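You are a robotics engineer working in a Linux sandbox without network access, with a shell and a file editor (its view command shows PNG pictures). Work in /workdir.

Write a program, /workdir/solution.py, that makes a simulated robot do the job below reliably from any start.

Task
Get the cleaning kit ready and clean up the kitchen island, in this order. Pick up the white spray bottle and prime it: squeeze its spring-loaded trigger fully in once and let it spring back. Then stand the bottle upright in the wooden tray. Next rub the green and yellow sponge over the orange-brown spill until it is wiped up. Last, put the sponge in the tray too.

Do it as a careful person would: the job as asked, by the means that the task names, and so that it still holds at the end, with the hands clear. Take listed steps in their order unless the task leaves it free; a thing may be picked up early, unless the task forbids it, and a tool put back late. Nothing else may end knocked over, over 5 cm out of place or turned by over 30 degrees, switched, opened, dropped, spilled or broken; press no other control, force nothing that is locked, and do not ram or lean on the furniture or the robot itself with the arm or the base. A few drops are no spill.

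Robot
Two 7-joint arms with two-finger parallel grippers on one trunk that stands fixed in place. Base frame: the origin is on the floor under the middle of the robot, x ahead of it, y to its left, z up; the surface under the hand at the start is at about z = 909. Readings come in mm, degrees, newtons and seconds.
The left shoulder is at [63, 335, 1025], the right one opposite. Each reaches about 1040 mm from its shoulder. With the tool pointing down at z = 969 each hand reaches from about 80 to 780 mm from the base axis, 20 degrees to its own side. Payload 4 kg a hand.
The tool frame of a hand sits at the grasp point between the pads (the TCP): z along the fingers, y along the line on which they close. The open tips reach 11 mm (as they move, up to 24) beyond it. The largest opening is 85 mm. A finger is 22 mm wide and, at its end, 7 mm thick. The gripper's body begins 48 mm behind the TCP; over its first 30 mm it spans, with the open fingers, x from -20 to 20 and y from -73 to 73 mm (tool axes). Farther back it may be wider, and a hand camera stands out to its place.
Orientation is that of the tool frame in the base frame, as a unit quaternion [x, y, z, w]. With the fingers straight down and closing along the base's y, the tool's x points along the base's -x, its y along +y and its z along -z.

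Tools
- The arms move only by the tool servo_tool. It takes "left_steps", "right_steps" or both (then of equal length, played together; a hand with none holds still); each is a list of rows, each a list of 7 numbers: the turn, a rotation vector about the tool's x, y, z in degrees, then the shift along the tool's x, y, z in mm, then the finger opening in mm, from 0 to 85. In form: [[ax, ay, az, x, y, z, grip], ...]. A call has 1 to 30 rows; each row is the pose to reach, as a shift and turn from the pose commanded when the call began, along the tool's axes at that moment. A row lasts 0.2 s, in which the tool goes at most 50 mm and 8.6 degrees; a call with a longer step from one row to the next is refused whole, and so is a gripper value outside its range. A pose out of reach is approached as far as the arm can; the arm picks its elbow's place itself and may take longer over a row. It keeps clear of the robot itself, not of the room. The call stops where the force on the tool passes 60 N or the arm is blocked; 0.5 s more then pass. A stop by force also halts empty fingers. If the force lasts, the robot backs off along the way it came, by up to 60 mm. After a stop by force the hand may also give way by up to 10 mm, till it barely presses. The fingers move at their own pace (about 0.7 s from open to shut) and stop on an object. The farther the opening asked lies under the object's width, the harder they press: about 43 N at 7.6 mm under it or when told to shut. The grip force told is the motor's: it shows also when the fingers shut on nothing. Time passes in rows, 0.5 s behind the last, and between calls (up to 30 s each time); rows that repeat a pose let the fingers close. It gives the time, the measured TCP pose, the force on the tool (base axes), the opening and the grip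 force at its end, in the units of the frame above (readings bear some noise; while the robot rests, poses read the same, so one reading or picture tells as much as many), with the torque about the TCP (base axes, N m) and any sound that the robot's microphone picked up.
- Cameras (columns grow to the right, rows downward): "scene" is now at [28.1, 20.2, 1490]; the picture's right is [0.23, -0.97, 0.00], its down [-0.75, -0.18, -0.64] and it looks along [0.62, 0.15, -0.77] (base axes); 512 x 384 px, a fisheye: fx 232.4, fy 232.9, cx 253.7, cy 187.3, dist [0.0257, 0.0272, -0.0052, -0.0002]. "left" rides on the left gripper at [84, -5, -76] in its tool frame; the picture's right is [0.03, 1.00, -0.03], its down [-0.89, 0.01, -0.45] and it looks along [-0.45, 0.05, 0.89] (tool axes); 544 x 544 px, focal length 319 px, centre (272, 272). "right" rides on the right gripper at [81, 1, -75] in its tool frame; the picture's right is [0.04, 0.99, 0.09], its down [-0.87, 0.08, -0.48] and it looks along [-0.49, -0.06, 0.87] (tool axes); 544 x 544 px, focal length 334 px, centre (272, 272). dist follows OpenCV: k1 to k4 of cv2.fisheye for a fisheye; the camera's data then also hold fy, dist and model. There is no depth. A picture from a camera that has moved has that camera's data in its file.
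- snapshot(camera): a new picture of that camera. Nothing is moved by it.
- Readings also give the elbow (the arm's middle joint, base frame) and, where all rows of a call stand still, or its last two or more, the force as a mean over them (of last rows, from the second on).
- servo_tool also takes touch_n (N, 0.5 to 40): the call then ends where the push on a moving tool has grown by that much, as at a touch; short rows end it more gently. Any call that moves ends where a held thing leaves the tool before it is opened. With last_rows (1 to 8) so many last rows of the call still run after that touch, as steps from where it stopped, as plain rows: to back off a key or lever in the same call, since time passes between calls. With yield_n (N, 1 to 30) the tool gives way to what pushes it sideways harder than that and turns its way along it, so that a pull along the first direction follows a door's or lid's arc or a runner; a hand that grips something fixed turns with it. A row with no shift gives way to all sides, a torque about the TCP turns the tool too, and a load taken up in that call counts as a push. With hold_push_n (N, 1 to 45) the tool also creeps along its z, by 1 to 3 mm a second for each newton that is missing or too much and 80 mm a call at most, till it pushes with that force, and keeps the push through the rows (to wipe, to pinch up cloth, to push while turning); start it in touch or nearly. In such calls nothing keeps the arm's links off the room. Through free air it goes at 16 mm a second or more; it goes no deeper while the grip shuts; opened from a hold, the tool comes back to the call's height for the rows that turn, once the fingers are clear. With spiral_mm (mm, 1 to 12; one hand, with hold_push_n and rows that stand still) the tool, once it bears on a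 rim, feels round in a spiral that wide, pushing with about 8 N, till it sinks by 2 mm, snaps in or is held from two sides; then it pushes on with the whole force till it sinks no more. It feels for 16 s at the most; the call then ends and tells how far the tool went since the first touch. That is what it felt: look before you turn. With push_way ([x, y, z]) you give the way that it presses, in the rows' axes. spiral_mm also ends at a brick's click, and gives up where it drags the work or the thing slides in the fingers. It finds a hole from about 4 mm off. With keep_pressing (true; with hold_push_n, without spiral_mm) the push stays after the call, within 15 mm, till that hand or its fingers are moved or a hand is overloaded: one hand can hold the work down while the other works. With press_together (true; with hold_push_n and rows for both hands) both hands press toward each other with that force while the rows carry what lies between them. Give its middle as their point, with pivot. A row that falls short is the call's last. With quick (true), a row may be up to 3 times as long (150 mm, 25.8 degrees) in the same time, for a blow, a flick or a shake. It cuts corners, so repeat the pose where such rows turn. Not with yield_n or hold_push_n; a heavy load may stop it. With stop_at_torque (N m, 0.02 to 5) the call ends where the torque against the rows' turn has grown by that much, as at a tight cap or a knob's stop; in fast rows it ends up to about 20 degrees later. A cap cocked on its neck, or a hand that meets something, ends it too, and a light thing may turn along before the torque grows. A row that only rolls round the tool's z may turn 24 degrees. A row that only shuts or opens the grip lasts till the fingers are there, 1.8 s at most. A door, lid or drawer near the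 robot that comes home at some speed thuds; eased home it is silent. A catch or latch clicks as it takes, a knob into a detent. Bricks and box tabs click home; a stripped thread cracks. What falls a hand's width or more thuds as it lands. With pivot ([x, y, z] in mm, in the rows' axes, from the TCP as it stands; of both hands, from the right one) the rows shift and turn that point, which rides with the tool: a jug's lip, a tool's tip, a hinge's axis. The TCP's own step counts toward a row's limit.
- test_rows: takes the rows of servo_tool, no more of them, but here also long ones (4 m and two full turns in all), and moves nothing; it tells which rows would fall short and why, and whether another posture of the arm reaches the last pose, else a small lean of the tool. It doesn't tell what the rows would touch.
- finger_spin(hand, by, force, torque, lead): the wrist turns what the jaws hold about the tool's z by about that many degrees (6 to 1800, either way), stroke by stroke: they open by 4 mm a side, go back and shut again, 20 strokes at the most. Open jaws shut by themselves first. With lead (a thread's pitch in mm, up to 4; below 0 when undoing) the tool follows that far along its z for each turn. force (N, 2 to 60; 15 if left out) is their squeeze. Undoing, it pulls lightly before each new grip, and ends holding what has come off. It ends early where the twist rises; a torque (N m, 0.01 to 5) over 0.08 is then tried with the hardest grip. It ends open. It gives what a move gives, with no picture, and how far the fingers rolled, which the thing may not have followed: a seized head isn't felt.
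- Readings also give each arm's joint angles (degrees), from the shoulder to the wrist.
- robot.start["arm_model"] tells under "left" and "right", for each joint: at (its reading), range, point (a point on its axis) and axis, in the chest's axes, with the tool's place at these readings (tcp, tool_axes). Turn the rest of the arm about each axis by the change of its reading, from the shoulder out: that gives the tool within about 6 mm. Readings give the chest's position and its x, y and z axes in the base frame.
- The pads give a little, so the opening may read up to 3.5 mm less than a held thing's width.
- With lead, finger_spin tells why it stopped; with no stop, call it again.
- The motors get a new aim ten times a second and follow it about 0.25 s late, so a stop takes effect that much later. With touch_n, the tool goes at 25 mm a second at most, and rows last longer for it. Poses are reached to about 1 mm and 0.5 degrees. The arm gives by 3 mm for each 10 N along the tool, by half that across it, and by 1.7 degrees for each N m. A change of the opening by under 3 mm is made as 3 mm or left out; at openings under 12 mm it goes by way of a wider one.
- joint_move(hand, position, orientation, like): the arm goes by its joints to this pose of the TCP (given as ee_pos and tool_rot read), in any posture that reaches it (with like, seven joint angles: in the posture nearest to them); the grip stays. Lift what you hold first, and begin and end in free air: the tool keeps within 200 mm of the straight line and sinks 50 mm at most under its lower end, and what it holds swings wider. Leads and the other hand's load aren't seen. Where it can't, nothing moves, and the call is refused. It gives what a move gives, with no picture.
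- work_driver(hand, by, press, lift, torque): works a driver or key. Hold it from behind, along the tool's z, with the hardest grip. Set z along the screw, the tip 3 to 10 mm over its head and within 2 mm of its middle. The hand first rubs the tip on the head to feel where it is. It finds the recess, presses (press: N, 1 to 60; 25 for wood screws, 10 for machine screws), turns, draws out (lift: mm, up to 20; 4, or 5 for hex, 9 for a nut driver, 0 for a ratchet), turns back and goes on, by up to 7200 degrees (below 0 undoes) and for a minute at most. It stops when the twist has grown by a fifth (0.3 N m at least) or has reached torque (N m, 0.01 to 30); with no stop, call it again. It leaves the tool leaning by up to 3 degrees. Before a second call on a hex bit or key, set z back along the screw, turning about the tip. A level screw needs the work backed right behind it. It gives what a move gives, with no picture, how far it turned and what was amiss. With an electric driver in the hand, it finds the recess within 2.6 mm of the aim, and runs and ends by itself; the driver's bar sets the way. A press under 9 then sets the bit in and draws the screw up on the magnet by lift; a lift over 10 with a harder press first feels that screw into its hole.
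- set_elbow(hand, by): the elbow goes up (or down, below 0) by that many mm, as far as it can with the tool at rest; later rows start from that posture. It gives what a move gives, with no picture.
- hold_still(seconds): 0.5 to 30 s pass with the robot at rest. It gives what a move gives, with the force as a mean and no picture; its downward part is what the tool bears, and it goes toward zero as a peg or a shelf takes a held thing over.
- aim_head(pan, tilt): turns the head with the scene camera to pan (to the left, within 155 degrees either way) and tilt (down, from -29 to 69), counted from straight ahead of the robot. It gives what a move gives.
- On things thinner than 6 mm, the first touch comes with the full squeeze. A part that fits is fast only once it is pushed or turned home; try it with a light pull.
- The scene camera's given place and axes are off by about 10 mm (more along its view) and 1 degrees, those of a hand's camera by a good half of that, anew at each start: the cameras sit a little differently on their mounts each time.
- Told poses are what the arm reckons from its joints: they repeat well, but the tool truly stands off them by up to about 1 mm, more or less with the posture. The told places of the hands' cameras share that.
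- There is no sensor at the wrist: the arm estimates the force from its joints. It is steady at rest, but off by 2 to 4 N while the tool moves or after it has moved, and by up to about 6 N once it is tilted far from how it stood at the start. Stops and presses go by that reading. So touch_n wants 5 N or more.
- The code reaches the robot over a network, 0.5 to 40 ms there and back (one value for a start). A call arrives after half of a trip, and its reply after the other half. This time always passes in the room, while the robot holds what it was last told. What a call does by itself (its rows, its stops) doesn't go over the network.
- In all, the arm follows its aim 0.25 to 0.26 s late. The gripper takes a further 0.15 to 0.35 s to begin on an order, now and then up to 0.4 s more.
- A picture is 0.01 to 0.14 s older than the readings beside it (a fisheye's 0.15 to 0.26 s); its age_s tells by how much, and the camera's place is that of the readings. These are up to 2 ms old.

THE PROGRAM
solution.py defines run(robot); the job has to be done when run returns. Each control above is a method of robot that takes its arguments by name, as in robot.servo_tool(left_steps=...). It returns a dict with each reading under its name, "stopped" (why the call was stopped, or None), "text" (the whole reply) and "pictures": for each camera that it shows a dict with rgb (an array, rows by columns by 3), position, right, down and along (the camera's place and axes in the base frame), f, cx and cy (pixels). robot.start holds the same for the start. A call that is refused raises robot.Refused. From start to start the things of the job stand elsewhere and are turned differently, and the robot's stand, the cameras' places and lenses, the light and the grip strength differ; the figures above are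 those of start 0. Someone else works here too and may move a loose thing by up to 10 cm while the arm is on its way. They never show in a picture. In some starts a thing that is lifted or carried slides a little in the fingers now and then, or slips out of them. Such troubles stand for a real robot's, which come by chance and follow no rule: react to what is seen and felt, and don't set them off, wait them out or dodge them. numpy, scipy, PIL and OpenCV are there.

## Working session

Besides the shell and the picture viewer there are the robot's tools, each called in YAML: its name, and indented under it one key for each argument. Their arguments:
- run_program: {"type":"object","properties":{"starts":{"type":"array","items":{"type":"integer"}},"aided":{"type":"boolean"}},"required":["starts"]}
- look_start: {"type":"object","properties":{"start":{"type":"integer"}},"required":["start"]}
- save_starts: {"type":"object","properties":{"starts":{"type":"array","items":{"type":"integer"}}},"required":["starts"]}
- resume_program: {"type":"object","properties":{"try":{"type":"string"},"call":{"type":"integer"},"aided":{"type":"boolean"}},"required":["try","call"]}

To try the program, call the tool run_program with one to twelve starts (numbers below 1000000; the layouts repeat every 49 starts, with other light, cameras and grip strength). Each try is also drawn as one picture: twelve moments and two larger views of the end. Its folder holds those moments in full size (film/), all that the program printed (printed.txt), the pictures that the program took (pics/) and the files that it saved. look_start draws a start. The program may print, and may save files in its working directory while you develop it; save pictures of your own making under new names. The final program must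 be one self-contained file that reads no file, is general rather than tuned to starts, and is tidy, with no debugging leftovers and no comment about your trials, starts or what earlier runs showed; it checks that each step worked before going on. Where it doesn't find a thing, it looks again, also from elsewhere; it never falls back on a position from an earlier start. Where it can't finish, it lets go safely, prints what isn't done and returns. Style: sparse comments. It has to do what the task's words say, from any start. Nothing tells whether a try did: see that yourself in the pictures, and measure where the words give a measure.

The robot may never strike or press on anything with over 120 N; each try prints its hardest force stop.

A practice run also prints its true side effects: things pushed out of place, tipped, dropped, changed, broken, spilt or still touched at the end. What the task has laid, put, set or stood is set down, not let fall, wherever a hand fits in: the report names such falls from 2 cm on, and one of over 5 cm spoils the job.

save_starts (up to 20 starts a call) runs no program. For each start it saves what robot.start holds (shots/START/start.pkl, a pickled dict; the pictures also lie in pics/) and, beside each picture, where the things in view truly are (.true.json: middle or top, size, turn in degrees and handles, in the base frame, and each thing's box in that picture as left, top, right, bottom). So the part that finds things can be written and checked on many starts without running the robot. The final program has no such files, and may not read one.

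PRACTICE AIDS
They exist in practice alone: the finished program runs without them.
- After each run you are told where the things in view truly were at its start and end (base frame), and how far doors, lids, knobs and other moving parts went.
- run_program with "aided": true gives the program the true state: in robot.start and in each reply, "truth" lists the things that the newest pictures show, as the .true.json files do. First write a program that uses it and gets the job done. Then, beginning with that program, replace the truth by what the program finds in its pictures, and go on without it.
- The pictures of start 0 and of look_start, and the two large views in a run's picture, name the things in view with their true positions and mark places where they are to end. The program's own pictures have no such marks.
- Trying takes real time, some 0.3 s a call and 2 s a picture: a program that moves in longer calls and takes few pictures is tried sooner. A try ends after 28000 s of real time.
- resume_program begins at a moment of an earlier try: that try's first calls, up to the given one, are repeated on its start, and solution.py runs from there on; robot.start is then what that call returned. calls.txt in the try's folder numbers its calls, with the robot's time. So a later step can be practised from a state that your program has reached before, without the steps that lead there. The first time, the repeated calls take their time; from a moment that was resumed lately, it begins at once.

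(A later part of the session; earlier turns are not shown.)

```bash
cd /workdir && python3 dev/spillsheet.py 039 && for d in runs/038_* runs/039_*; do echo "$d: $(cat $d/printed.txt | tr '\n' '|')"; done; sed -n 1,330p solution.py
```

```text
runs/039_start401 094_right.json 120_left.json 9
runs/039_start413 087_right.json 112_left.json 23
runs/039_start426 090_right.json 110_right.json 4
runs/039_start438 086_right.json 111_left.json 4
runs/039_start452 118_right.json 142_left.json 6
runs/039_start465 117_right.json 137_right.json 9
runs/039_start477 118_right.json 142_left.json 30
runs/039_start503 099_right.json 125_left.json 8
runs/039_start519 112_left.json 134_right.json 46
runs/039_start534 092_right.json 117_left.json 7
runs/039_start562 091_right.json 129_left.json 15
runs/039_start587 093_right.json 128_left.json 15
runs/038_start247: All done.|
runs/038_start248: All done.|
runs/038_start250: All done.|
runs/038_start254: All done.|
runs/038_start255: All done.|
runs/038_start256: All done.|
runs/038_start259: All done.|
runs/038_start266: All done.|
runs/038_start269: All done.|
runs/038_start274: All done.|
runs/038_start281: All done.|
runs/038_start288: All done.|
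runs/039_start401: All done.|
runs/039_start413: All done.|
runs/039_start426: All done.|
runs/039_start438: All done.|
runs/039_start452: All done.|
runs/039_start465: All done.|
runs/039_start477: All done.|
runs/039_start503: All done.|
runs/039_start519: All done.|
runs/039_start534: All done.|
runs/039_start562: All done.|
runs/039_start587: All done.|
"""Primes the spray bottle, stands it in the tray, wipes up the spill and lays the sponge in the tray."""

import copy
import itertools
from dataclasses import dataclass, replace

import cv2
import numpy as np
from scipy import ndimage
from scipy.spatial.transform import Rotation

UP = np.array([0.0, 0.0, 1.0])
SIDES = {"left": 1, "right": -1}
OTHER = {"left": "right", "right": "left"}
NOMINAL_LEVEL = 909.0  # first guess at the worktop's height; the cameras refine it


# ---------------------------------------------------------------- geometry

def unit(v):
    v = np.asarray(v, float)
    return v / np.maximum(np.linalg.norm(v, axis=-1, keepdims=True), 1e-9)


def norm(v):
    return np.linalg.norm(v, axis=-1)


def wrap(angle, period=360.0):
    return (angle + period / 2) % period - period / 2


def turn(rotvec):
    return Rotation.from_rotvec(rotvec, degrees=True).as_matrix()


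def rotvec(matrix):
    return Rotation.from_matrix(matrix).as_rotvec(degrees=True)


def rot_z(angle):
    return turn(np.multiply.outer(angle, UP))


def rot_y(angle):
    return turn(np.multiply.outer(angle, [0.0, 1.0, 0.0]))


def heading(v):
    return np.degrees(np.arctan2(v[..., 1], v[..., 0]))


def pose(position=(0, 0, 0), rotation=None):
    T = np.eye(4)
    T[:3, 3] = position
    if rotation is not None:
        T[:3, :3] = rotation
    return T


def inv(T):
    return np.linalg.inv(T)


def apply(T, points):
    return np.asarray(points, float) @ T[:3, :3].T + T[:3, 3]


def shifted(T, by):
    return pose(by) @ T


def alike(A, B, shift, spin):
    return norm(A[:3, 3] - B[:3, 3]) < shift and norm(rotvec(A[:3, :3].T @ B[:3, :3])) < spin


def hand_axes(yaw, pitch):
    """Fingers pointing along `yaw`, `pitch` degrees down; jaws level, camera on top."""
    return rot_z(yaw) @ rot_y(90.0 + pitch) @ rot_z(180.0)


def between(A, B, step=30.0, step_deg=6.0):
    shift, spin = B[:3, 3] - A[:3, 3], rotvec(A[:3, :3].T @ B[:3, :3])
    n = max(1, int(np.ceil(max(norm(shift) / step, norm(spin) / step_deg))))
    return [pose(A[:3, 3] + shift * k / n, A[:3, :3] @ turn(spin * k / n)) for k in range(1, n + 1)]


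def through(poses, step=30.0, step_deg=6.0):
    return [T for A, B in zip(poses, poses[1:]) for T in between(A, B, step, step_deg)]


# ---------------------------------------------------------------- arm kinematics

class Arm:
    UPPER, FORE, HAND = 420.8, 314.4, 309.5

    def __init__(self, side, model, chest):
        self.sign = SIDES[side]
        self.at = np.array(model["at"])
        self.low, self.high = np.array(model["range"]).T
        self.points = np.array(model["point"]) + chest
        self.axes = unit(model["axis"])
        self.cross = np.array([np.cross(np.eye(3), a) for a in self.axes])
        self.tcp = np.array(model["tcp"]) + chest
        self.tool = Rotation.from_matrix(np.array(model["tool_axes"]).T).as_matrix()
        self.shoulder = np.array([*self.points[0, :2], self.points[1, 2]])

    def forward(self, q):
        """Tool poses, joint points and joint axes for a batch of postures."""
        change = np.radians(np.atleast_2d(q) - self.at)
        n = len(change)
        R, t = np.tile(np.eye(3), (n, 1, 1)), np.zeros((n, 3))
        points, axes = np.empty((n, 7, 3)), np.empty((n, 7, 3))
        for j, K in enumerate(self.cross):
            points[:, j], axes[:, j] = R @ self.points[j] + t, R @ self.axes[j]
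            a = change[:, j, None, None]
            R = R @ (np.eye(3) + np.sin(a) * K + (1 - np.cos(a)) * (K @ K))
            t = points[:, j] - R @ self.points[j]
        T = np.tile(np.eye(4), (n, 1, 1))
        T[:, :3, :3], T[:, :3, 3] = R @ self.tool, R @ self.tcp + t
        return T, points, axes

    def follow(self, q, goals, rounds=3):
        """Least joint motion from q toward the goal poses; also tells which were reached."""
        q = np.array(np.atleast_2d(q), float)
        for k in range(rounds + 1):
            T, points, axes = self.forward(q)
            spin = np.radians(rotvec(goals[..., :3, :3] @ T[:, :3, :3].transpose(0, 2, 1)))
            miss = np.hstack([(goals[..., :3, 3] - T[:, :3, 3]) / 300, spin])
            if k == rounds:
                return q, norm(miss) < 0.01
            J = np.concatenate([np.cross(axes, T[:, None, :3, 3] - points) / 300, axes], 2)
            gram = J.transpose(0, 2, 1) @ J + 1e-3 * np.eye(6)
            q += np.degrees(J @ np.linalg.solve(gram, miss[..., None]))[..., 0]

    def postures(self, goals, swivels=(0,), margin=6.0):
        """Elbow-up postures for a batch of tool poses, with the index of the pose each one reaches."""
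        goals = np.reshape(goals, (-1, 4, 4))
        span = goals[:, :3, 3] - self.HAND * goals[:, :3, 2] - self.shoulder
        near = np.flatnonzero((norm(span) > 250) & (norm(span) < self.UPPER + self.FORE - 8))
        if not len(near):
            return np.zeros((0, 7)), near
        index, swivel, flip = (a.ravel() for a in np.meshgrid(near, swivels, (1, -1)))
        span, d = span[index], norm(span[index])
        bend = np.degrees(np.arccos((d ** 2 - self.UPPER ** 2 - self.FORE ** 2) / (2 * self.UPPER * self.FORE)))
        lift = np.degrees(np.arccos((d ** 2 + self.UPPER ** 2 - self.FORE ** 2) / (2 * self.UPPER * d)))
        lean = np.degrees(np.arccos(span[:, 2] / d)) - lift
        upper = turn(unit(span) * -self.sign * swivel[:, None]) @ rot_z(heading(span)) @ rot_y(lean)
        a1, a2, a3 = self.euler(upper, np.where(lean < 0, -1, 1))
        a1, a3 = np.where(swivel == 0, heading(span), a1), np.where(swivel == 0, 0, a3)
        rest = (upper @ rot_y(bend)).transpose(0, 2, 1) @ goals[index, :3, :3] @ rot_z(180.0)
        a5, a6, a7 = self.euler(rest, flip)
        s = self.sign
        q, reached = self.follow(np.column_stack([-s * a1, a2, s * a3, bend, s * a5, a6, s * a7]), goals[index])
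        good = reached & (self.slack(q) > margin)
        return q[good], index[good]

    @staticmethod
    def euler(R, flip):
        return (np.degrees(np.arctan2(flip * R[:, 1, 2], flip * R[:, 0, 2])),
                np.degrees(flip * np.arccos(np.clip(R[:, 2, 2], -1, 1))),
                np.degrees(np.arctan2(flip * R[:, 2, 1], -flip * R[:, 2, 0])))

    def moment(self, q, load):
        """Roughly what the shoulder bears (N m) with that many kg in the hand."""
        T, points, axes = self.forward(q)
        lumps = np.stack([points[:, 3], points[:, 5], T[:, :3, 3]], 1) - points[:, 1, None]
        return 0.00981 * abs(np.cross(np.array([2.0, 2.0, 1.05 + load]) @ lumps, axes[:, 1])[:, 2])

    def slack(self, q):
        return np.minimum(q - self.low, self.high - q).min(-1)


# ---------------------------------------------------------------- pictures

def sample(image, pixels, outside=0.0):
    pixels = np.asarray(pixels)
    return ndimage.map_coordinates(image, [pixels[..., 1], pixels[..., 0]], order=1, cval=outside)


class View:
    """A picture with its camera; hand pictures also know the tool's pose and opening."""

    def __init__(self, picture, correction=np.eye(4), tool=None, opening=None):
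        self.rgb = np.asarray(picture["rgb"], np.float32)
        axes = np.column_stack([picture["right"], picture["down"], picture["along"]])
        self.T = pose(picture["position"], Rotation.from_matrix(axes).as_matrix()) @ correction
        self.eye = self.T[:3, 3]
        self.f = np.array([picture["f"], picture.get("fy", picture["f"])])
        self.centre = np.array([picture["cx"], picture["cy"]]) - 0.5
        self.size = np.array(self.rgb.shape[1::-1])
        self.dist = picture["dist"] if picture.get("model") == "fisheye" else None
        self.tool, self.opening = tool, opening
        self.open = np.ones(self.rgb.shape[:2], np.float32)
        if tool is not None:
            for part in gripper_parts(opening):
                self.hide(apply(tool, part))

    def pixels(self, local):
        if self.dist is None:
            return local[..., :2] / np.maximum(local[..., 2:], 5.0) * self.f + self.centre
        angle = np.arctan2(norm(local[..., :2]), local[..., 2])
        radius = angle * np.polyval([*self.dist[::-1], 1.0], np.minimum(angle, 1.5) ** 2)
        return unit(local[..., :2]) * radius[..., None] * self.f + self.centre

    def project(self, points):
        return self.pixels((np.asarray(points, float) - self.eye) @ self.T[:3, :3])

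    def hide(self, points):
        """Marks the image of these points' hull as blocked by the robot."""
        if np.any((points - self.eye) @ self.T[:3, 2] > 20):
            hull = cv2.convexHull(np.clip(self.project(points), -3e3, 3e3).astype(np.int32))
            cv2.fillConvexPoly(self.open, hull, 0)

    def commonest_colour(self, points):
        at = self.project(points)
        at = at[sample(self.open, at) > 0.9]
        soft = cv2.blur(self.rgb, (5, 5))
        colours = np.log(np.column_stack([sample(soft[..., c], at) for c in range(3)]) + 1)
        colours = colours[(colours.mean(1) > 3.5) & (colours[:, 0] - colours[:, 2] < 0.5)]
        if len(colours) < 15:
            return None
        close = norm((colours[:, None] - colours) @ [[1, 0, 0], [-1, -1, 0.3], [0, 1, 0]]) < 0.05
        return np.exp(np.median(colours[close[close.sum(1).argmax()]], 0))

    def balance(self, worktop):
        """Colour measures relative to the worktop's colour, which takes out light and colour cast."""
        self.log = np.log(cv2.GaussianBlur(self.rgb, (0, 0), 0.7) / np.float32(worktop) * 0.94 + 0.06)
        self.light = self.log[..., 1]
        self.red, self.blue = self.log[..., 0] - self.light, self.log[..., 2] - self.light
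        self.teal = (np.clip((-self.red - 0.1) / 0.3, 0, 1) * self.open * (self.light > -1.5)
                     * np.clip((self.blue - 0.25 * self.red + 0.1) / 0.08, 0, 1)
                     * np.clip((0.15 - self.blue - 0.4 * self.red) / 0.08, 0, 1)).astype(np.float32)


def box_corners(xs, ys, zs):
    return np.array(list(itertools.product(xs, ys, zs)), float)


def tip_reach(opening):
    """How far the fingertips stand beyond the TCP: the fingers swing on 57 mm links."""
    return np.sqrt(57.15 ** 2 - (opening / 2 - 5.2) ** 2) - 32.8


def gripper_parts(opening):
    tip, y = tip_reach(opening), opening / 2
    finger = np.vstack([box_corners((-12, 12), (y - 1, y + 9), (tip + 1, tip - 39)),
                        box_corners((-9, 9), (y + 15,), (tip - 10, tip - 39))])
    links = np.vstack([box_corners((-20, 20), (y + 3, y + 35), (tip - 38,)),
                       box_corners((-20, 20), (5, 75), (-85,))])
    palm = box_corners((-38, 38), (-40, 40), (-74, -90))
    return [palm] + [part * [1, side, 1] for part in (finger, links) for side in (1, -1)]


def pad_outline(opening):
    """Points on the edges of the dark pads (tool frame), and points just outside of them."""
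    tip, corner = tip_reach(opening), 5.0
    arc = np.radians(np.linspace(15, 75, 4))
    edge = [(-11, 0, tip - d, -1, 0) for d in np.linspace(corner, 34, 16)]
    edge += [(11, 1.5, tip - d, 1, 0) for d in np.linspace(corner, 34, 16)]
    edge += [(x, 0, tip, 0, 1) for x in np.linspace(-6, 6, 10)]
    edge += [(corner - 11 - corner * np.cos(a), 0, tip - corner + corner * np.sin(a), -np.cos(a), np.sin(a))
             for a in arc]
    edge = np.array(edge)
    on = edge[:, :3] + [0, opening / 2, 0]
    off = on + 0.2 * np.column_stack([edge[:, 3], 0 * edge[:, 3], edge[:, 4]])
    along = on + 0.2 * np.column_stack([edge[:, 4], 0 * edge[:, 3], -edge[:, 3]])
    return [np.vstack([p, p * [1, -1, 1]]) for p in (on, off, along)]


def calibrate_on_fingers(views):
    """The hand camera's true pose relative to its told one, from where its own finger pads show."""
    slopes, outlines = [], []
    for view in views:
        light = np.log(view.rgb.mean(2) + 25)
        slopes.append({s: [ndimage.gaussian_filter(light, s, order=o) * s for o in ((0, 1), (1, 0))]
                       for s in (3.0, 1.0)})
        outlines.append([apply(inv(view.T) @ view.tool, p) for p in pad_outline(view.opening)])

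    def edges(k, x):
        on, off, along = (views[k].pixels(apply(inv(pose(x[:3], turn(x[3:]))), p)) for p in outlines[k])
        normal = unit((along - on)[:, ::-1] * [1, -1])
        return on, normal * np.sign(((off - on) * normal).sum(1))[:, None]

    def rise(k, scale, at, normal):
        across, down = (sample(g, at) for g in slopes[k][scale])
        return across * normal[..., 0] + down * normal[..., 1] - abs(across * normal[..., 1] - down * normal[..., 0])

    side = np.arange(-17, 17.1, 1.3)
    shifts = np.array([(x, y + 0.3 * z, z) for x in side for y in 1.3 * side for z in np.arange(-36, 37, 2.5)])
    score = -0.1 * norm(shifts / [4, 4, 9]) ** 2
    for k, view in enumerate(views):
        at = view.pixels(outlines[k][0][None, ::2] - shifts[:, None])
        score += np.clip(rise(k, 3.0, at, edges(k, np.zeros(6))[1][::2]), 0, 0.2).sum(1) / 0.2
    x = np.r_[shifts[score.argmax()], 0, 0, 0]
    prior = np.diag(1 / np.array([5, 5, 10, 0.5, 0.5, 0.5]) ** 2)
    for reach in (8, 6, 4, 3, 2, 2):
        A, b, hits = prior.copy(), -prior @ x, []
        offsets = np.arange(-reach, reach + 0.1, 0.25)
        for k in range(len(views)):
            at, normal = edges(k, x)
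            profile = rise(k, 1.0, at[:, None] + offsets[:, None] * normal[:, None], normal[:, None])
            miss = offsets[profile.argmax(1)]
            weight = (profile.max(1) > 0.04) / (1 + (3 * miss / reach) ** 2) ** 2
            J = np.column_stack([((edges(k, x + 0.01 * e)[0] - at) * normal).sum(1) / 0.01 for e in np.eye(6)])
            A, b = A + J.T * weight @ J, b + J.T * weight @ miss
            hits += list(weight[np.all((at > 0) & (at < views[k].size - 1), 1)] > 0.1)
        x = x + np.linalg.solve(A, b)
    return pose(x[:3], turn(x[3:])), np.sum(hits) / max(len(hits), 40)


# ---------------------------------------------------------------- the bottle
# Its frame: origin under the middle of its foot, z up the neck, the nozzle toward -x.

BODY = ((0, 51, 27), (7, 53, 29), (99, 53, 29), (114, 49, 27), (130, 40.5, 24), (160, 25, 19), (182, 13.5, 13.5))
COLLAR_RADIUS = 16.3
TRIGGER_PIVOT = np.array([-35.3, 0.0, 248.0])
TRIGGER_TRAVEL = 20.0
BOTTLE_MIDDLE = np.array([0.0, 0.0, 130.0])
WHITE, TEAL = 1, 2


def ring(z, a, b, count=24):
    power = 1.0 if a == b else 0.8
    angle = np.linspace(0, 2 * np.pi, count, endpoint=False)
    round_ = np.column_stack([np.cos(angle), np.sin(angle)])
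    return np.column_stack([np.sign(round_) * abs(round_) ** power * [a, b], np.full(count, z)])


def slab(profile, half):
```

View /workdir/runs/039_start519/film.png

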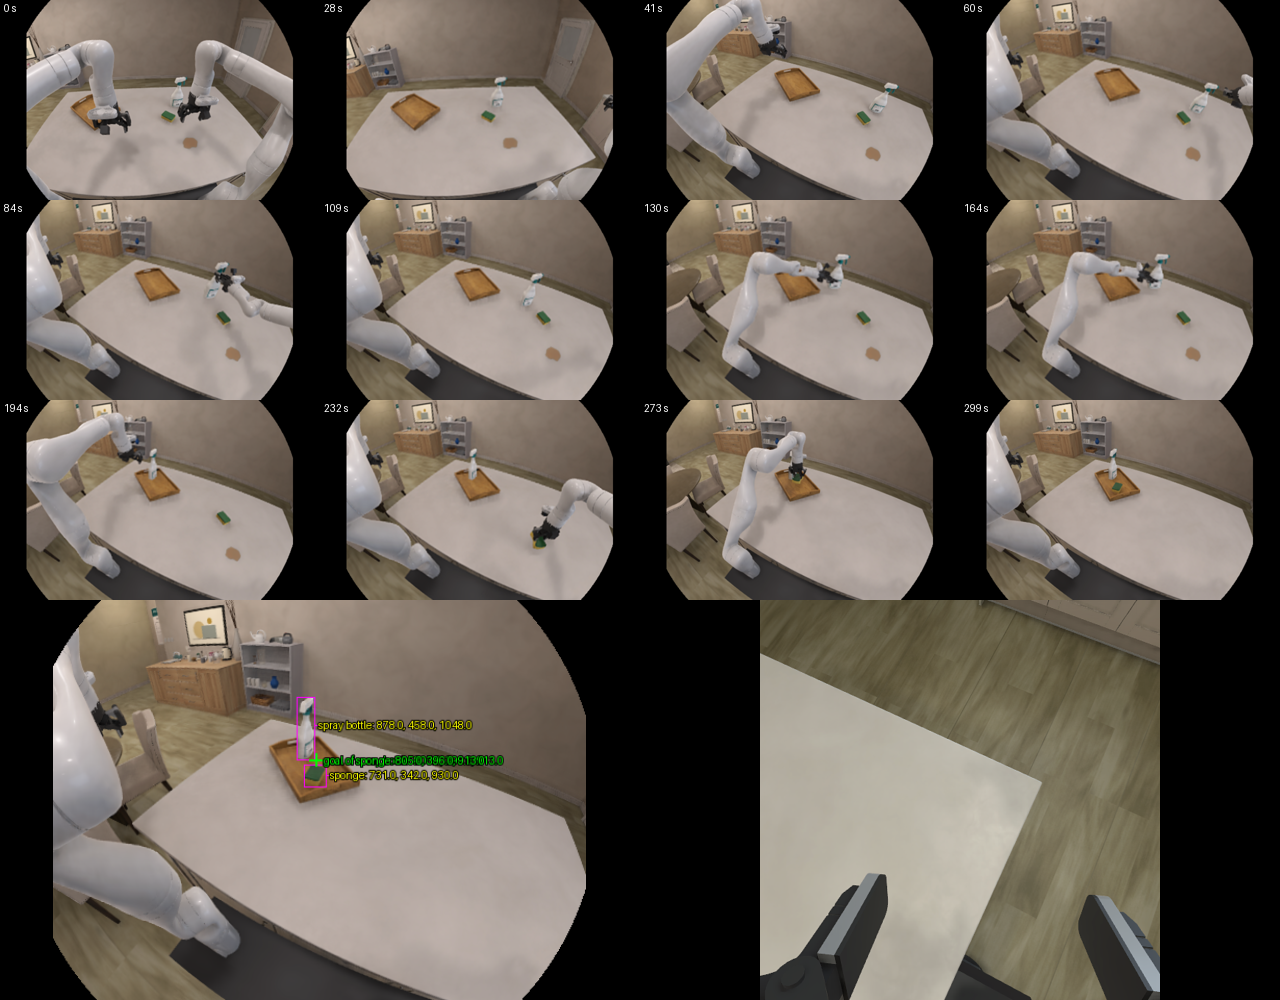

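View /workdir/dev/spill_039.png

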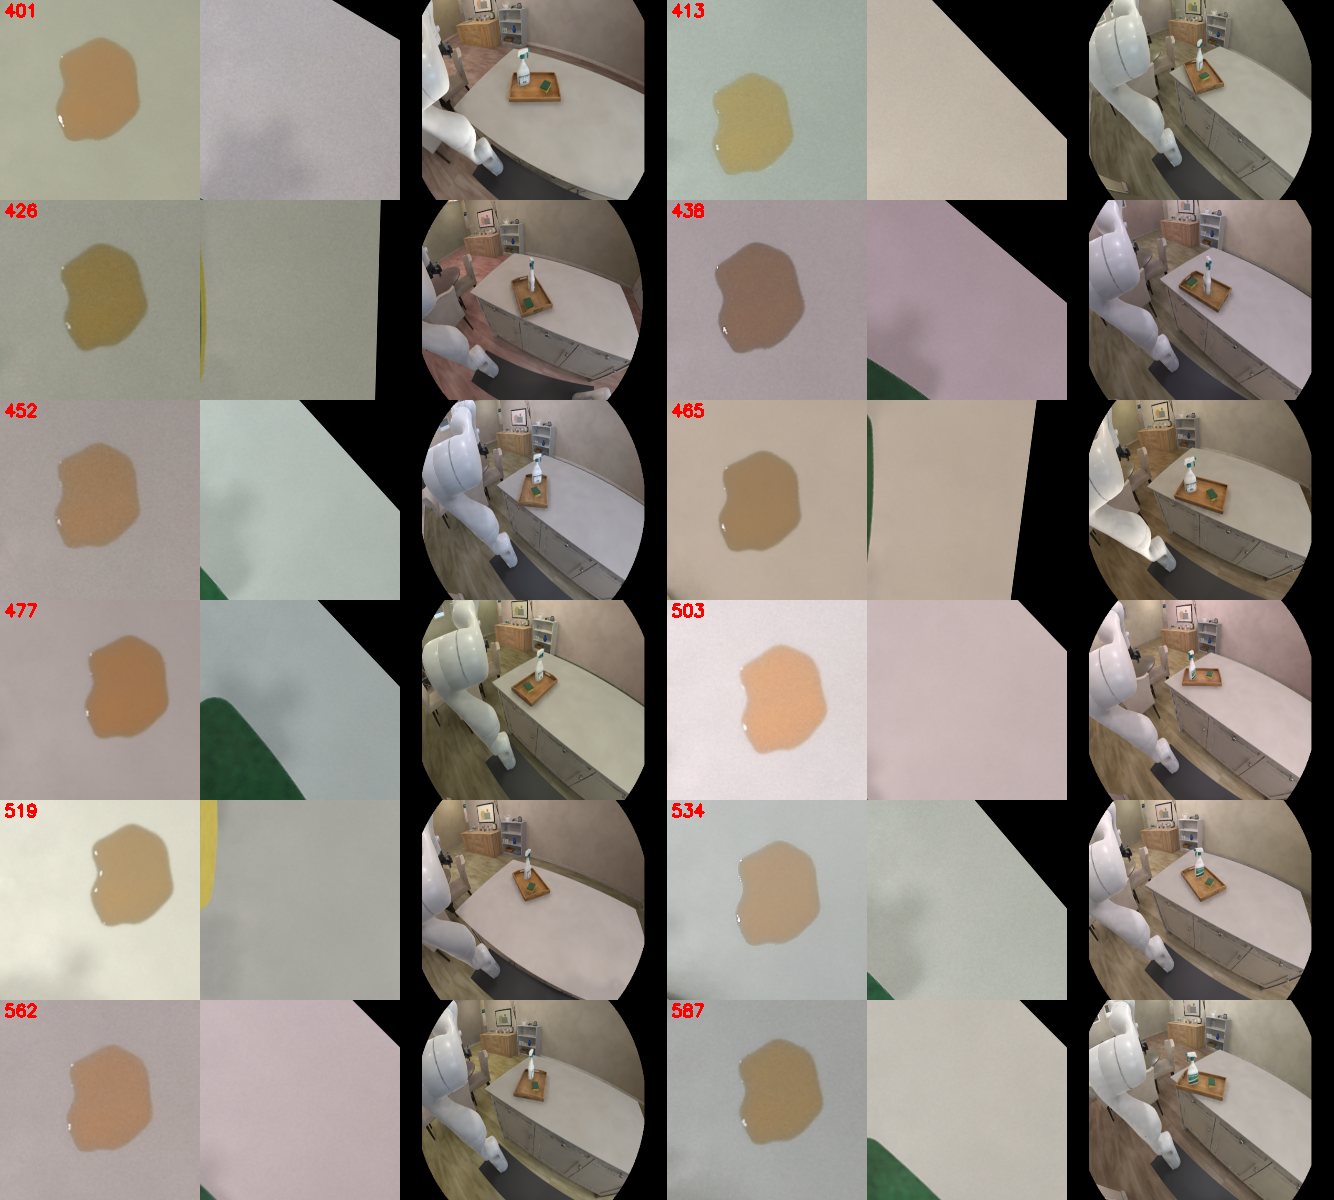

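```bash
cd /workdir && grep -nE "open\(|pickle|truth|imwrite|\.save|debug|start [0-9]|print\(" solution.py; sed -n 1330,1700p solution.py
```

```text
590:    def footprint(self, colour, heights, thinnest):
666:        for patch in plan.footprint(colour, heights, 12):
1839:            print("The trigger doesn't seem to have sprung back.")
1994:            print(f"Setback: {trouble}")
2015:        print("Not done: " + ", ".join(left) + "." if left else "All done.")
        return min(plans, key=lambda p: p[0])[1:]
    for side, drag, _, begin in ways_to_take(world, "sponge", sponge_drags()):
        if drag_shift(world, side) is not None:
            return side, drag, begin
    raise Trouble("no way to take the sponge")


def is_free(world, T):
    """Whether the held thing would rest flat and clear of the others there."""
    foot = apply(T, box_corners((-53, 0, 53), (-30, 0, 30), (0,)))
    other = world.sponge if world.held == "bottle" else world.bottle
    return (world.worktop.outside(foot).max() < -20 and abs(world.tray.outside(foot) + 8).min() > 20
            and (other is None or Patch(other, (106, 60)).outside(foot).min() > 15))


def resting_place(world):
    """The nearest free place for the held thing; for the sponge also the posture over it, if that is elsewhere."""
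    T = getattr(world, world.held)
    under = pose([*T[:2, 3], world.ground(T[:3, 3])], rot_z(heading(T[:3, 0])))
    if tilt(T) > 45 and world.held == "bottle":
        return aloft(world, T, under[2, 3] - world.level), None
    if is_free(world, under) and world.held == "bottle":
        return under, None
    goals = placements(world.bare_spots(75, world.held), heading(T[:3, 0]) + np.arange(-90, 91, 30))
    cost = norm(goals[:, :3, 3] - T[:3, 3])
    if world.held == "sponge":
        goal, begin, _ = first_to_lay_on(world, goals, cost)
    else:
        goal, begin = first_to_stand_on(world, goals, cost)[0], None
    if goal is None and world.worktop.outside(T[:3, 3]) > -60:
        raise Trouble(f"no safe place for the {world.held}")
    return under if goal is None else goal, begin


# ---------------------------------------------------------------- looking

class Eyes(Rig):
    GOOD_FIT = 0.52

    def __init__(self, robot):
        super().__init__(robot)
        self.correction, self.white = {}, {}
        self.level_spread = 12.0
        self.tray_watch = None
        self.ahead = 0.6 * robot.start["head pan, tilt"][0]

    def snap(self, camera):
        world, picture = self.world, self.call("snapshot", camera=camera)["pictures"][camera]
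        if camera in SIDES:
            view = View(picture, self.correction.get(camera, np.eye(4)), self.tool(camera), world.openings[camera])
        else:
            view = View(picture)
        circle = ring(0, 1, 1, 12) @ view.T[:3, :3].T
        for side in set(SIDES) - {camera}:
            centres, radii = world.balls(side, world.joints[side], loaded=False)
            for centre, radius in zip(centres[0], radii):
                if (centre - view.eye) @ view.T[:3, 2] > 20:
                    view.hide(centre + radius * circle)
        if world.worktop is None:
            bare = box_corners(np.arange(450, 1100, 35), np.arange(-500, 500, 35), (world.level,)) @ rot_z(-self.ahead)
        else:
            bare = world.worktop.grid(30, world.level, 60)
        if world.tray is not None:
            bare = bare[world.tray.outside(bare) > 50]
        white, before = view.commonest_colour(bare), self.white.get(camera)
        if white is not None and (before is None or np.ptp(np.log(white / before)) < 0.06):
            self.white[camera] = white
        view.balance(self.white.get(camera, np.median(view.rgb, (0, 1))))
        return view

    def head_view(self, pan, down=45.0):
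        self.call("aim_head", pan=float(pan), tilt=down)
        return self.snap("scene")

    def vantages(self, sides, target, distance, pitches, raised, aside):
        """Yields cost, side, posture and tool pose of the best view that each hand can get."""
        world = self.world
        for side in sides:
            alone = world if world.holder else world.posed(OTHER[side], self.PARKED)
            out = heading(target - world.arms[side].shoulder)
            goals, costs = [], []
            for swerve, pitch, farther in itertools.product(range(-60, 61, 20), pitches, (1, 1.2, 1.5, 2)):
                line = hand_axes(out + swerve, float(pitch))[:, 2]
                camera = pose(target - distance * farther * line, hand_axes(out + swerve, pitch + raised) @ rot_z(90.0))
                goals.append(camera @ inv(self.mount[side]))
                costs.append(abs(swerve - aside) * (2 if aside else 0.5) + 3 * abs(pitch - pitches[0]) + 300 * farther)
            postures, index, strain = alone.options(side, goals, gap=50)
            cost = np.array(costs)[index] + 0.3 * strain + 0.3 * abs(postures - world.joints[side]).max(1)
            yield from ((cost[k], side, postures[k], goals[index[k]]) for k in ranked(cost, 1))

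    def look_at(self, sides, target, distance, pitches, raised=5.0, aside=0):
        """Brings a hand's camera to where it sees `target`, `raised` degrees above the picture's middle."""
        world = self.world
        choices = (list(self.vantages(sides, target, distance, pitches, raised, aside))
                   or list(self.vantages(sides, target, distance, (70, 80, 90, 100, 40, 30), raised, aside)))
        if not choices:
            raise Trouble("no place to look from")
        _, side, q, goal = min(choices, key=lambda choice: choice[0])
        if not world.holder:
            self.park(OTHER[side])
        self.travel(side, q, goal)
        if side not in self.correction:
            self.calibrate(side)
        return side, self.snap(side)

    def calibrate(self, side):
        views = []
        for opening in (25, 60, 85):
            self.jaws(side, opening)
            views.append(self.snap(side))
        correction, agreement = calibrate_on_fingers(views)
        if agreement > 0.6:
            self.correction[side] = correction

    def ready_cameras(self, target):
        for side, aside in itertools.product(SIDES, (0, 40, -40)):
            if side not in self.correction:
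                self.look_at([side], target, 400, (55, 45, 65, 35), aside=aside)
        if len(self.correction) < 2:
            raise Trouble("a hand's camera doesn't see its fingers")

    def whole_plan(self, view, cell):
        low, high = self.world.worktop.corners.min(0), self.world.worktop.corners.max(0)
        return Plan(view, (*(low + high) / 2, self.world.level), (high - low) / 2 + 120, cell)

    def widen_worktop(self, points):
        if points is not None:
            known = [] if self.world.worktop is None else [self.world.worktop.corners]
            self.world.worktop = Outline(np.vstack(known + [points[:, :2]]))

    def spot_missing(self, view):
        world = self.world
        if world.worktop is None:
            self.widen_worktop(find_worktop(Plan(view, (700, 0, world.level), (1100, 1800), 6)))
        if world.worktop is None:
            return
        if world.tray is None:
            world.tray = spot_tray(Plan(view, (600, 0, world.level), (900, 1400), 8))
            self.widen_worktop(world.tray and world.tray.rim(-30))
        plan = self.whole_plan(view, 4)
        if world.sponge is None:
            world.sponge = find_sponge(plan, world.worktop)
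        if world.bottle is None:
            world.bottle = self.spot_bottle(view)
        if world.spill is None and world.tray is not None:
            world.spill = next(iter(find_spill(plan, self.bare_in(plan, 40), thinnest=30)), None)

    def survey(self, *needed):
        """Rough places of what isn't known: from the head first, then from the hands above the worktop."""
        world = self.world

        def missing(names):
            return [name for name in names if getattr(world, name) is None]

        if not missing(needed):
            return
        for side in SIDES:
            self.park(side)
        for pan in (0, -30, 30):
            if missing(("tray", "bottle", "sponge", "spill")):
                self.spot_missing(self.head_view(self.ahead + pan))
        for pan in (0, -35, 35):
            if missing(needed) and world.worktop is not None:
                target = rot_z(self.ahead + pan) @ [720, 0, world.level]
                self.spot_missing(self.look_at(SIDES, target, 600, (55, 45, 65), 12.0)[1])
        if missing(needed):
            raise Trouble(f"the {missing(needed)[0]} isn't in sight")

    def outlines(self, margin):
        """Hulls of the bottle and the sponge, grown by a margin."""
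        things = ((self.world.sponge, SPONGE_HULL), (self.world.bottle, BOTTLE_HULL))
        return [apply(T, hull + margin * unit(hull - hull.mean(0))) for T, hull in things if T is not None]

    def bare_in(self, plan, margin):
        """Where a plan shows the worktop itself."""
        world, view = self.world, copy.copy(plan.view)
        view.open = view.open.copy()
        for hull in [world.tray.rim(margin / 2, (0, TRAY_TOP))] + self.outlines(margin / 3):
            view.hide(hull)
        return ((plan.draw(view.open) > 0.5) & (world.worktop.outside(plan.points) < -20)
                & (world.tray.outside(plan.points) > margin))

    def spot_bottle(self, view):
        """Searches a whole picture for the bottle, standing or lying."""
        world = self.world
        teal = cv2.GaussianBlur(view.teal, (0, 0), 5 if view.dist is not None else 15)
        plan = self.whole_plan(view, 10)
        on_top = world.worktop.outside(plan.points) < 40
        best, score = None, self.GOOD_FIT - 0.12
        for heights, guesses in (((60, 220, 235), standing_guesses), ((30, 55), lying_guesses)):
            evidence = sum(np.sqrt(abs(plan.draw(teal, h))) for h in heights) * on_top
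            foot = plan.place_of(evidence)
            foot[2] = world.ground(foot)
            T, fit = search_bottle(view, guesses(foot), 150, (30, 30, 3, 0.1, 0.1, 20))
            if fit > score:
                best, score = T, fit
            if score > 0.64:
                break
        return best

    def bottle_in(self, view):
        """The best fit of a standing or a lying bottle near its known place."""
        middle = apply(self.world.bottle, BOTTLE_MIDDLE)
        under, fits = np.r_[middle[:2], self.world.ground(middle)], []
        for guesses, rise, lean in ((standing_guesses, 0, 0.1), (lying_guesses, 8, 8)):
            fits.append(search_bottle(view, guesses(under), 170, (30, 30, self.level_spread + rise, lean, lean, 20)))
            if fits[0][1] > 0.66:
                break
        return max(fits, key=lambda fit: fit[1])

    def study_bottle(self):
        world = self.world
        self.survey("bottle")
        for aside, pitches in ((0, (35, 45, 55, 25)), (40, (45, 35, 55)), (-40, (45, 35, 55))):
            steeper = 25 * (tilt(world.bottle) > 30)
            middle = apply(world.bottle, BOTTLE_MIDDLE)
            side, view = self.look_at(SIDES, middle, 340, np.add(pitches, steeper), aside=aside)
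            T, fit = self.bottle_in(view)
            if fit > self.GOOD_FIT and side in self.correction:
                world.bottle = T
                if tilt(T) < 5:
                    self.note_level(T[2, 3] - world.ground(T[:3, 3]), 3.0)
                return
        world.bottle = None
        raise Trouble("the bottle isn't where it seemed to be")

    def note_level(self, higher, spread):
        gain = self.level_spread ** 2 / (self.level_spread ** 2 + spread ** 2)
        self.world.level += gain * higher
        self.level_spread = max(self.level_spread * np.sqrt(1 - gain), 2.0)

    def study_tray(self):
        world = self.world
        self.survey("tray")
        found = None
        for distance, pitches in ((520, (65, 55, 45)), (600, (55, 45, 65))):
            _, view = self.look_at([tray_hand(world)], world.tray.centre, distance, pitches, raised=12.0)
            tray = find_tray(Plan(view, (*world.tray.centre[:2], world.level), 480, 3))
            if tray is not None:
                world.tray = found = tray
                if sample(view.open, view.project(tray.rim(8, (TRAY_WALL,)))).mean() > 0.75:
                    break
        if found is None:
            world.tray = None
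            raise Trouble("the tray isn't where it seemed to be")
        self.widen_worktop(found.rim())
        pan = heading(found.centre)
        self.tray_watch = pan, self.tray_from_head(pan, found.T)

    def tray_from_head(self, pan, before):
        view = self.head_view(pan)
        for hull in self.outlines(10):
            view.hide(hull)
        return track_tray(view, Patch(before, self.world.tray.size), self.world.worktop)

    def tray_has_moved(self):
        """Compares with an earlier head picture, so that the head camera's own error drops out."""
        world, (pan, before) = self.world, self.tray_watch
        now = self.tray_from_head(pan, before)
        if alike(now, before, 15, 5):
            return False
        world.tray, self.tray_watch = Patch(now @ inv(before) @ world.tray.T, world.tray.size), (pan, now)
        return True

    def sponge_in(self, view):
        """The sponge near its known place, turned the way that is nearer to its known heading."""
        world = self.world
        at = world.sponge[:3, 3]
        for _ in range(2):
            T = find_sponge(Plan(view, (*at[:2], world.ground(at)), 220, 1.2), world.worktop)
            if T is None:
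                return None
            if world.ground(T[:3, 3]) == world.ground(at):
                break
            at = T[:3, 3]
        return T if T[:3, 0] @ world.sponge[:3, 0] > 0 else T @ pose(rotation=rot_z(180.0))

    def study_sponge(self):
        world = self.world
        self.survey("sponge")
        for distance, aside in ((300, 0), (420, 40), (420, -40)):
            _, view = self.look_at(SIDES, world.sponge[:3, 3], distance, (70, 60, 80, 50), 10.0, aside)
            found = self.sponge_in(view)
            if found is not None:
                world.sponge = found
                return
        world.sponge = None
        raise Trouble("the sponge isn't where it seemed to be")

    def stain_near(self, sides, area):
        """Stained points of the worktop round these points, from a view that shows all of them."""
        middle, raised = np.r_[area.mean(0)[:2], self.world.level], 27.0 if self.world.holder else 12.0
        for distance, aside in ((350, 0), (430, 40), (430, -40)):
            _, view = self.look_at(sides, middle, distance, (70, 60, 80, 50), raised, aside)
            plan = Plan(view, middle, 150, 1.5)
            bare = self.bare_in(plan, 16)
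            stain = np.vstack([np.zeros((0, 3))] + find_spill(plan, bare, thinnest=4))
            cells = (np.vstack([area, stain]) - plan.points[0, 0])[:, 1::-1] / plan.cell
            shown = sample(np.float32(ndimage.binary_erosion(bare, iterations=2)), cells).mean()
            if shown > 0.97:
                return stain
        raise Trouble("the place of the spill isn't in full view")

    def study_spill(self):
        world = self.world
        self.survey("spill")
        rough, world.spill = world.spill, None
        stain = self.stain_near(SIDES, rough.mean(0, keepdims=True))
        if not len(stain):
            raise Trouble("the spill isn't where it seemed to be")
        world.spill = stain


# ---------------------------------------------------------------- the job

class Job(Eyes):
    SPONGE_GRIP = 40.0
    WIPE_PUSH = 7.0
    UNDER_TRIGGER = 185.0
    MOST_SETBACKS = 14

    def __init__(self, robot):
        super().__init__(robot)
        self.primed = self.bottle_stowed = self.wiped = self.sponge_stowed = False
        self.unfolded = self.finished = False
        self.whole_spill = None
        self.gape = dict.fromkeys(SIDES, 85.0)
        self.held_width = 0.0
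        self.fumbles = self.wipes = 0

    # ---- holding and letting go

    def close_on(self, name, side, grasp, grip):
        world = self.world
        self.held_width = self.jaws(side, grip)
        if not grasp.widths[0] < self.held_width < grasp.widths[1] or not self.grips(side):
            raise Trouble(f"the fingers missed the {name}")
        world.holder, world.grasp = side, inv(getattr(world, name)) @ self.tool(side)
        self.fumbles = 0

    def grips(self, side):
        return self.world.openings[side] > 12 and self.state[side + "_gripper_force"] > 2

    def hold_is_sound(self):
        world = self.world
        change = abs(world.openings[world.holder] - self.held_width)
        return self.grips(world.holder) and change < (2.5 if world.held == "bottle" and not self.by_the_neck() else 7)

    def check_hold(self):
        if not self.hold_is_sound():
            raise Trouble(f"the {self.world.held} has slipped")

    def reach_for(self, name, side, grasp, begin):
        world = self.world
        world.held, self.gape[side] = name, grasp.opening
        self.park(OTHER[side])
        self.travel(side, begin, getattr(world, name) @ grasp.approach[0])
        if grasp.opening != self.grip[side]:
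            self.jaws(side, grasp.opening)

    def lower(self, goal, beyond):
        """Lowers the held thing until it touches; gives how far above `goal` that was."""
        world = self.world
        side, tool = world.holder, goal @ world.grasp
        now, near, deep = self.tool(side), shifted(tool, 10 * UP), shifted(tool, -beyond * UP)
        path = [T for T in between(now, near, 5) + between(near, deep, 2) if T[2, 3] < now[2, 3]]
        if path:
            self.play(side, path, touch_n=12 if world.held == "bottle" else 6)
        return self.tool(side)[2, 3] - tool[2, 3]

    def duck_trigger(self, side):
```

```bash
cd /workdir && sed -n 1700,2021p solution.py
```

```text
    def duck_trigger(self, side):
        """Slides the loosened fingers down the neck: higher up they would hook the trigger as they open."""
        world, tool = self.world, self.tool(side)
        above = min(tool[2, 3] - world.ground(tool[:3, 3]) - self.UNDER_TRIGGER, 40)
        if above > 1:
            self.jaws(side, min(world.openings[side] + 8, 85))
            self.play(side, between(tool, shifted(tool, -above * UP), 3), touch_n=12)

    def draw_back(self, side):
        """Opens the fingers and takes the hand away from what it was at."""
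        world = self.world
        if world.holder == side:
            world.holder = None
            if world.held == "bottle" and self.grips(side):
                self.duck_trigger(side)
        if self.grip[side] < self.gape[side]:
            self.jaws(side, self.gape[side])
        tool, q = self.tool(side), world.joints[side]
        if world.clearance(side, q)[0] < 25:
            up, back = [shifted(tool, 95 * UP)], withdrawal(tool)
            ways = [up, back] if world.held == "sponge" else [back, [backed(tool, 115)], back[:1], up]
            free = (way for way in ways if world.rehearse(side, q, [tool] + way, world.held) is not None)
            self.glide(side, *next(free, [backed(tool, 70)]), step=15)
        self.gape[side] = 85.0
        if self.grip[side] < 85:
            self.jaws(side, 85)

    def put_aside(self):
        """Sets the held thing down at the nearest free place."""
        world = self.world
        goal, begin = resting_place(world)
        if begin is not None:
            self.travel(world.holder, begin, shifted(goal @ world.grasp, 95 * UP))
        elif world.held == "bottle" and norm(goal[:2, 3] - world.bottle[:2, 3]) > 1:
            self.glide(world.holder, *carry_path(world, goal), step=20)
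        self.lower(goal, 8)
        self.draw_back(world.holder)

    def recover(self):
        """Frees the hands after a setback; a sound hold is kept for one more try."""
        world = self.world
        holder = world.holder
        for side in SIDES:
            if side != holder:
                self.draw_back(side)
        if holder is None:
            return
        self.jaws(holder, self.grip[holder])
        self.fumbles += 1
        if not self.grips(holder):
            self.draw_back(holder)
            self.park(holder)
            setattr(world, world.held, None)
        elif self.fumbles > 1 or not self.hold_is_sound():
            if world.held == "bottle" and not self.hold_is_sound():
                self.note_slide()
            self.park(OTHER[holder])
            self.put_aside()

    # ---- the bottle

    def bottle_is_home(self):
        world = self.world
        return tilt(world.bottle) < 5 and world.tray.outside(apply(world.bottle, ring(*BODY[0]))).max() < -8

    def take_bottle(self):
        world = self.world
        self.study_bottle()
        self.bottle_stowed = self.primed and self.bottle_is_home()
        if self.bottle_stowed:
            return
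        self.ready_cameras(apply(world.bottle, BOTTLE_MIDDLE))
        side, grasp, begin = plan_bottle(world, self.primed)
        self.reach_for("bottle", side, grasp, begin)
        lean = 0.1 if tilt(world.bottle) < 10 else 4
        for step in grasp.approach[1:] + [grasp.T]:
            view = self.snap(side)
            T, fit = refine_bottle([view], world.bottle, (4, 4, self.level_spread, lean, lean, 2))
            if fit < self.GOOD_FIT - 0.08 or not alike(T @ step, world.bottle @ step, 14, 8):
                raise Trouble("the bottle has moved")
            world.bottle = T
            self.glide(side, T @ step, step=15)
        self.close_on("bottle", side, grasp, 0)

    def refit_bottle(self, view):
        """Measures how the bottle sits in the holding hand."""
        world = self.world
        guesses = [world.bottle @ world.grasp @ pose(rotation=rot_y(lean)) @ inv(world.grasp)
                   for lean in np.arange(-28.0, 29, 7)]
        T, fit = search_bottle(view, guesses, 40, (6, 6, 6, 3, 3, 3), level=False, tries=2)
        if fit < self.GOOD_FIT:
            raise Trouble("the bottle doesn't sit in the hand as it did")
        world.bottle, world.grasp = T, inv(T) @ self.tool(world.holder)

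    def note_slide(self):
        """The bottle tapers, so the opening tells how far it has slid down."""
        world = self.world
        heights, _, halves = np.array(BODY[:1:-1]).T
        slid = np.interp(world.openings[world.holder] / 2, halves, heights) + 11 - world.grasp[2, 3]
        world.grasp = shifted(world.grasp, np.clip(slid, 0, max(world.bottle[2, 3] - world.level, 0)) * UP)
        world.bottle = self.tool(world.holder) @ inv(world.grasp)

    def move_bottle(self, path, step=20):
        if path is None:
            raise Trouble("no room to lift the bottle")
        for part in filter(None, (path[:1], path[1:])):
            self.glide(self.world.holder, *part, step=step)
            self.check_hold()
        if self.by_the_neck():
            self.refit_bottle(self.snap(self.world.holder))

    def by_the_neck(self):
        return self.world.grasp[2, 3] > BOTTLE_MIDDLE[2]

    def prime(self, place, pinch_yaw):
        world = self.world
        helper, pinch = OTHER[world.holder], trigger_pinch(pinch_yaw)
        self.move_bottle(carry_path(world, place))
        begin = pinch_posture(world, pinch_yaw, -7.0)
        if begin is None:
            raise Trouble("the trigger is out of reach")
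        self.travel(helper, begin, backed(world.bottle @ pinch, 120, 15))
        for step in (backed(pinch, 50), pinch, pinch):
            self.refit_bottle(self.snap(helper))
            self.check_hold()
            self.glide(helper, world.bottle @ step, step=12)
        stroke = [world.bottle @ trigger_pinch(pinch_yaw, x) for x in (-14.5, -14, -13, -11.5, -10, -9, -9, -9, -9)]
        openings = [66, 62, 58, 54, 50, 40, 35, 35, 35]
        self.jaws(helper, openings[0])
        self.play(helper, stroke, openings)
        self.primed = clicked = "click" in self.state["text"]
        pressed = trigger_angle(self.snap(helper), world.bottle)
        self.primed = clicked or (pressed > TRIGGER_TRAVEL - 3 and 49 < world.openings[helper] < 54)
        self.play(helper, stroke[5::-1] + stroke[:1], [54, 58, 62, 68, 85, 85, 85])
        rest = trigger_angle(self.snap(helper), world.bottle)
        self.glide(helper, backed(stroke[0], 60), backed(stroke[0], 120, 15), step=20)
        if not self.primed:
            raise Trouble("the trigger didn't go fully in")
        if rest > 6 and trigger_angle(self.snap(helper), world.bottle) > 6:
            print("The trigger doesn't seem to have sprung back.")

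    def handle_bottle(self):
        world = self.world
        side = world.holder
        self.park(OTHER[side])
        if before_lifting(world):
            return self.move_bottle(before_lifting(world)(world)[0], step=10)
        if not self.primed and not self.by_the_neck():
            after, pinch_yaw = priming_place(world)
            if after is not None:
                return self.prime(after.bottle, pinch_yaw)
        goal = bottle_place_in_tray(world) if self.primed else None
        goal = handy_place(world, tray_hand(world))[0] if goal is None else goal
        if goal is None:
            raise Trouble("no place to stand the bottle")
        self.move_bottle(carry_path(world, goal))
        if not alike(world.bottle, aloft(world, goal), 20, 5) or self.tray_has_moved():
            return
        early = self.lower(goal, 12)
        self.check_hold()
        if not -10 < early < 20:
            self.move_bottle(carry_path(world, goal))
            self.refit_bottle(self.look_at([OTHER[side]], apply(world.bottle, BOTTLE_MIDDLE), 380, (25, 35, 15, 45))[1])
            raise Trouble("the bottle didn't touch down where it should")
        self.draw_back(side)

    # ---- the sponge

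    def sponge_is_home(self):
        return self.world.tray.outside(apply(self.world.sponge, SPONGE_HULL)).max() < -8

    def take_sponge(self):
        world = self.world
        if self.whole_spill is None:
            self.study_spill()
            self.whole_spill = world.spill
        self.study_sponge()
        self.sponge_stowed = self.wiped and self.sponge_is_home()
        if self.sponge_stowed:
            return
        side, grasp, begin = plan_sponge(world, self.wiped)
        self.reach_for("sponge", side, grasp, begin)
        for step in grasp.approach[1:] + [grasp.T]:
            view = self.snap(side)
            T = self.sponge_in(view)
            if T is not None and alike(T, world.sponge, 15, 8):
                world.sponge = T
            elif sponge_agreement(view, world.sponge) < 0.75:
                raise Trouble("the sponge has moved")
            self.glide(side, world.sponge @ step, step=15)
        if grasp.widths is None:
            return self.drag_sponge(side)
        self.close_on("sponge", side, grasp, self.SPONGE_GRIP)
        self.gape[side] = 76.0

    def rub(self, side, tools, push):
        down = (-tools[0][2, :3]).tolist()
        stopped = self.play(side, tools[:1] * 5 + through(tools, 20), hold_push_n=push, push_way=down)
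        if stopped:
            raise Trouble(f"the sponge was stopped: {stopped}")

    def drag_sponge(self, side):
        world, tool, shift = self.world, self.tool(side), drag_shift(self.world, side)
        if shift is None:
            raise Trouble("no room to draw the sponge nearer")
        self.rub(side, [tool, shifted(tool, shift)], self.WIPE_PUSH)
        world.sponge = shifted(world.sponge, shift)
        self.draw_back(side)

    def lift_sponge(self):
        world = self.world
        rise = world.level + 70 - world.sponge[2, 3]
        if rise > 10:
            self.glide(world.holder, shifted(self.tool(world.holder), rise * UP), step=20)
        self.check_hold()

    def wipe(self, on_spill, begin):
        world = self.world
        side = world.holder
        tools = [T @ world.grasp for T in wipe_strokes(on_spill, world.spill)]
        self.travel(side, begin, shifted(tools[0], 70 * UP))
        self.check_hold()
        self.glide(side, shifted(tools[0], 15 * UP), step=15)
        push = float(np.clip(self.WIPE_PUSH - self.load(side), 4, 12))
        self.glide(side, shifted(tools[0], 2 * UP), step=5)
        self.rub(side, tools, push)
        self.lift_sponge()
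        left = self.stain_near([side], self.whole_spill)
        self.wiped = not len(left)
        self.wipes += 1
        if not self.wiped:
            world.spill = left
            if self.wipes > 2:
                raise Trouble("the spill doesn't come off")

    def handle_sponge(self):
        world = self.world
        side = world.holder
        self.lift_sponge()
        goal, begin, _ = sponge_place_in_tray(world) if self.wiped else wiping_pose(world)
        if goal is not None and not self.wiped:
            return self.wipe(goal, begin)
        if goal is None:
            target = world.tray.centre if self.wiped else world.spill[0]
            goal, begin, _ = sponge_relay(world, nearest_hand(world, target))
        if goal is None:
            raise Trouble("no place to lay the sponge")
        self.travel(side, begin, shifted(goal @ world.grasp, 95 * UP))
        self.check_hold()
        if self.tray_has_moved():
            return
        if self.lower(goal, 5) > 6 and self.lower(goal, 5) > 18:
            raise Trouble("the sponge didn't touch down where it should")
        self.draw_back(side)

    # ---- the order of things

    def unfold(self):
        """Takes the hands up, above all that may stand on the worktop."""
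        self.unfolded = True
        for side in SIDES:
            tool = self.tool(side)
            out = (tool[:3, 3] - self.world.arms[side].shoulder) * [1, 1, 0]
            self.play(side, between(tool, shifted(tool, max(NOMINAL_LEVEL + 340 - tool[2, 3], 0) * UP - 0.15 * out)))
        for side, sign in SIDES.items():
            inward = -sign * heading(self.tool(side)[:3, 3] - self.world.arms[side].shoulder)
            self.swing(side, np.r_[min(inward, 20), self.PARKED[1:]])

    def finish(self):
        self.study_bottle()
        for side in SIDES:
            self.park(side)
        if self.tray_has_moved():
            self.bottle_stowed = self.sponge_stowed = False
        else:
            self.finished = self.bottle_stowed = self.bottle_is_home()

    def next_step(self):
        world = self.world
        if not self.unfolded:
            return self.unfold
        if self.tray_watch is None:
            return self.study_tray
        if world.holder:
            return self.handle_bottle if world.held == "bottle" else self.handle_sponge
        if not self.bottle_stowed:
            return self.take_bottle
        return self.finish if self.sponge_stowed else self.take_sponge

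    def attempt(self, step):
        shunned = self.world.shunned
        try:
            step()
        except (Trouble, ArithmeticError, LookupError, ValueError, cv2.error) as trouble:
            print(f"Setback: {trouble}")
            if self.world.shunned is shunned:
                self.world.shunned = shunned[1:]
            return False
        return True

    def work(self):
        setbacks = 0
        for _ in range(80):
            if self.finished or setbacks > self.MOST_SETBACKS:
                break
            if not self.attempt(self.next_step()):
                setbacks += 1
                any(self.attempt(self.recover) for _ in range(3))
        if self.world.holder and not self.attempt(self.put_aside):
            self.attempt(self.recover)

    def report(self):
        steps = (("priming the bottle", self.primed), ("standing the bottle in the tray", self.bottle_stowed),
                 ("wiping up the spill", self.wiped), ("putting the sponge in the tray", self.sponge_stowed))
        left = [name for name, done in steps if not done]
        print("Not done: " + ", ".join(left) + "." if left else "All done.")


def run(robot):
    job = Job(robot)
    job.work()
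    job.report()
```

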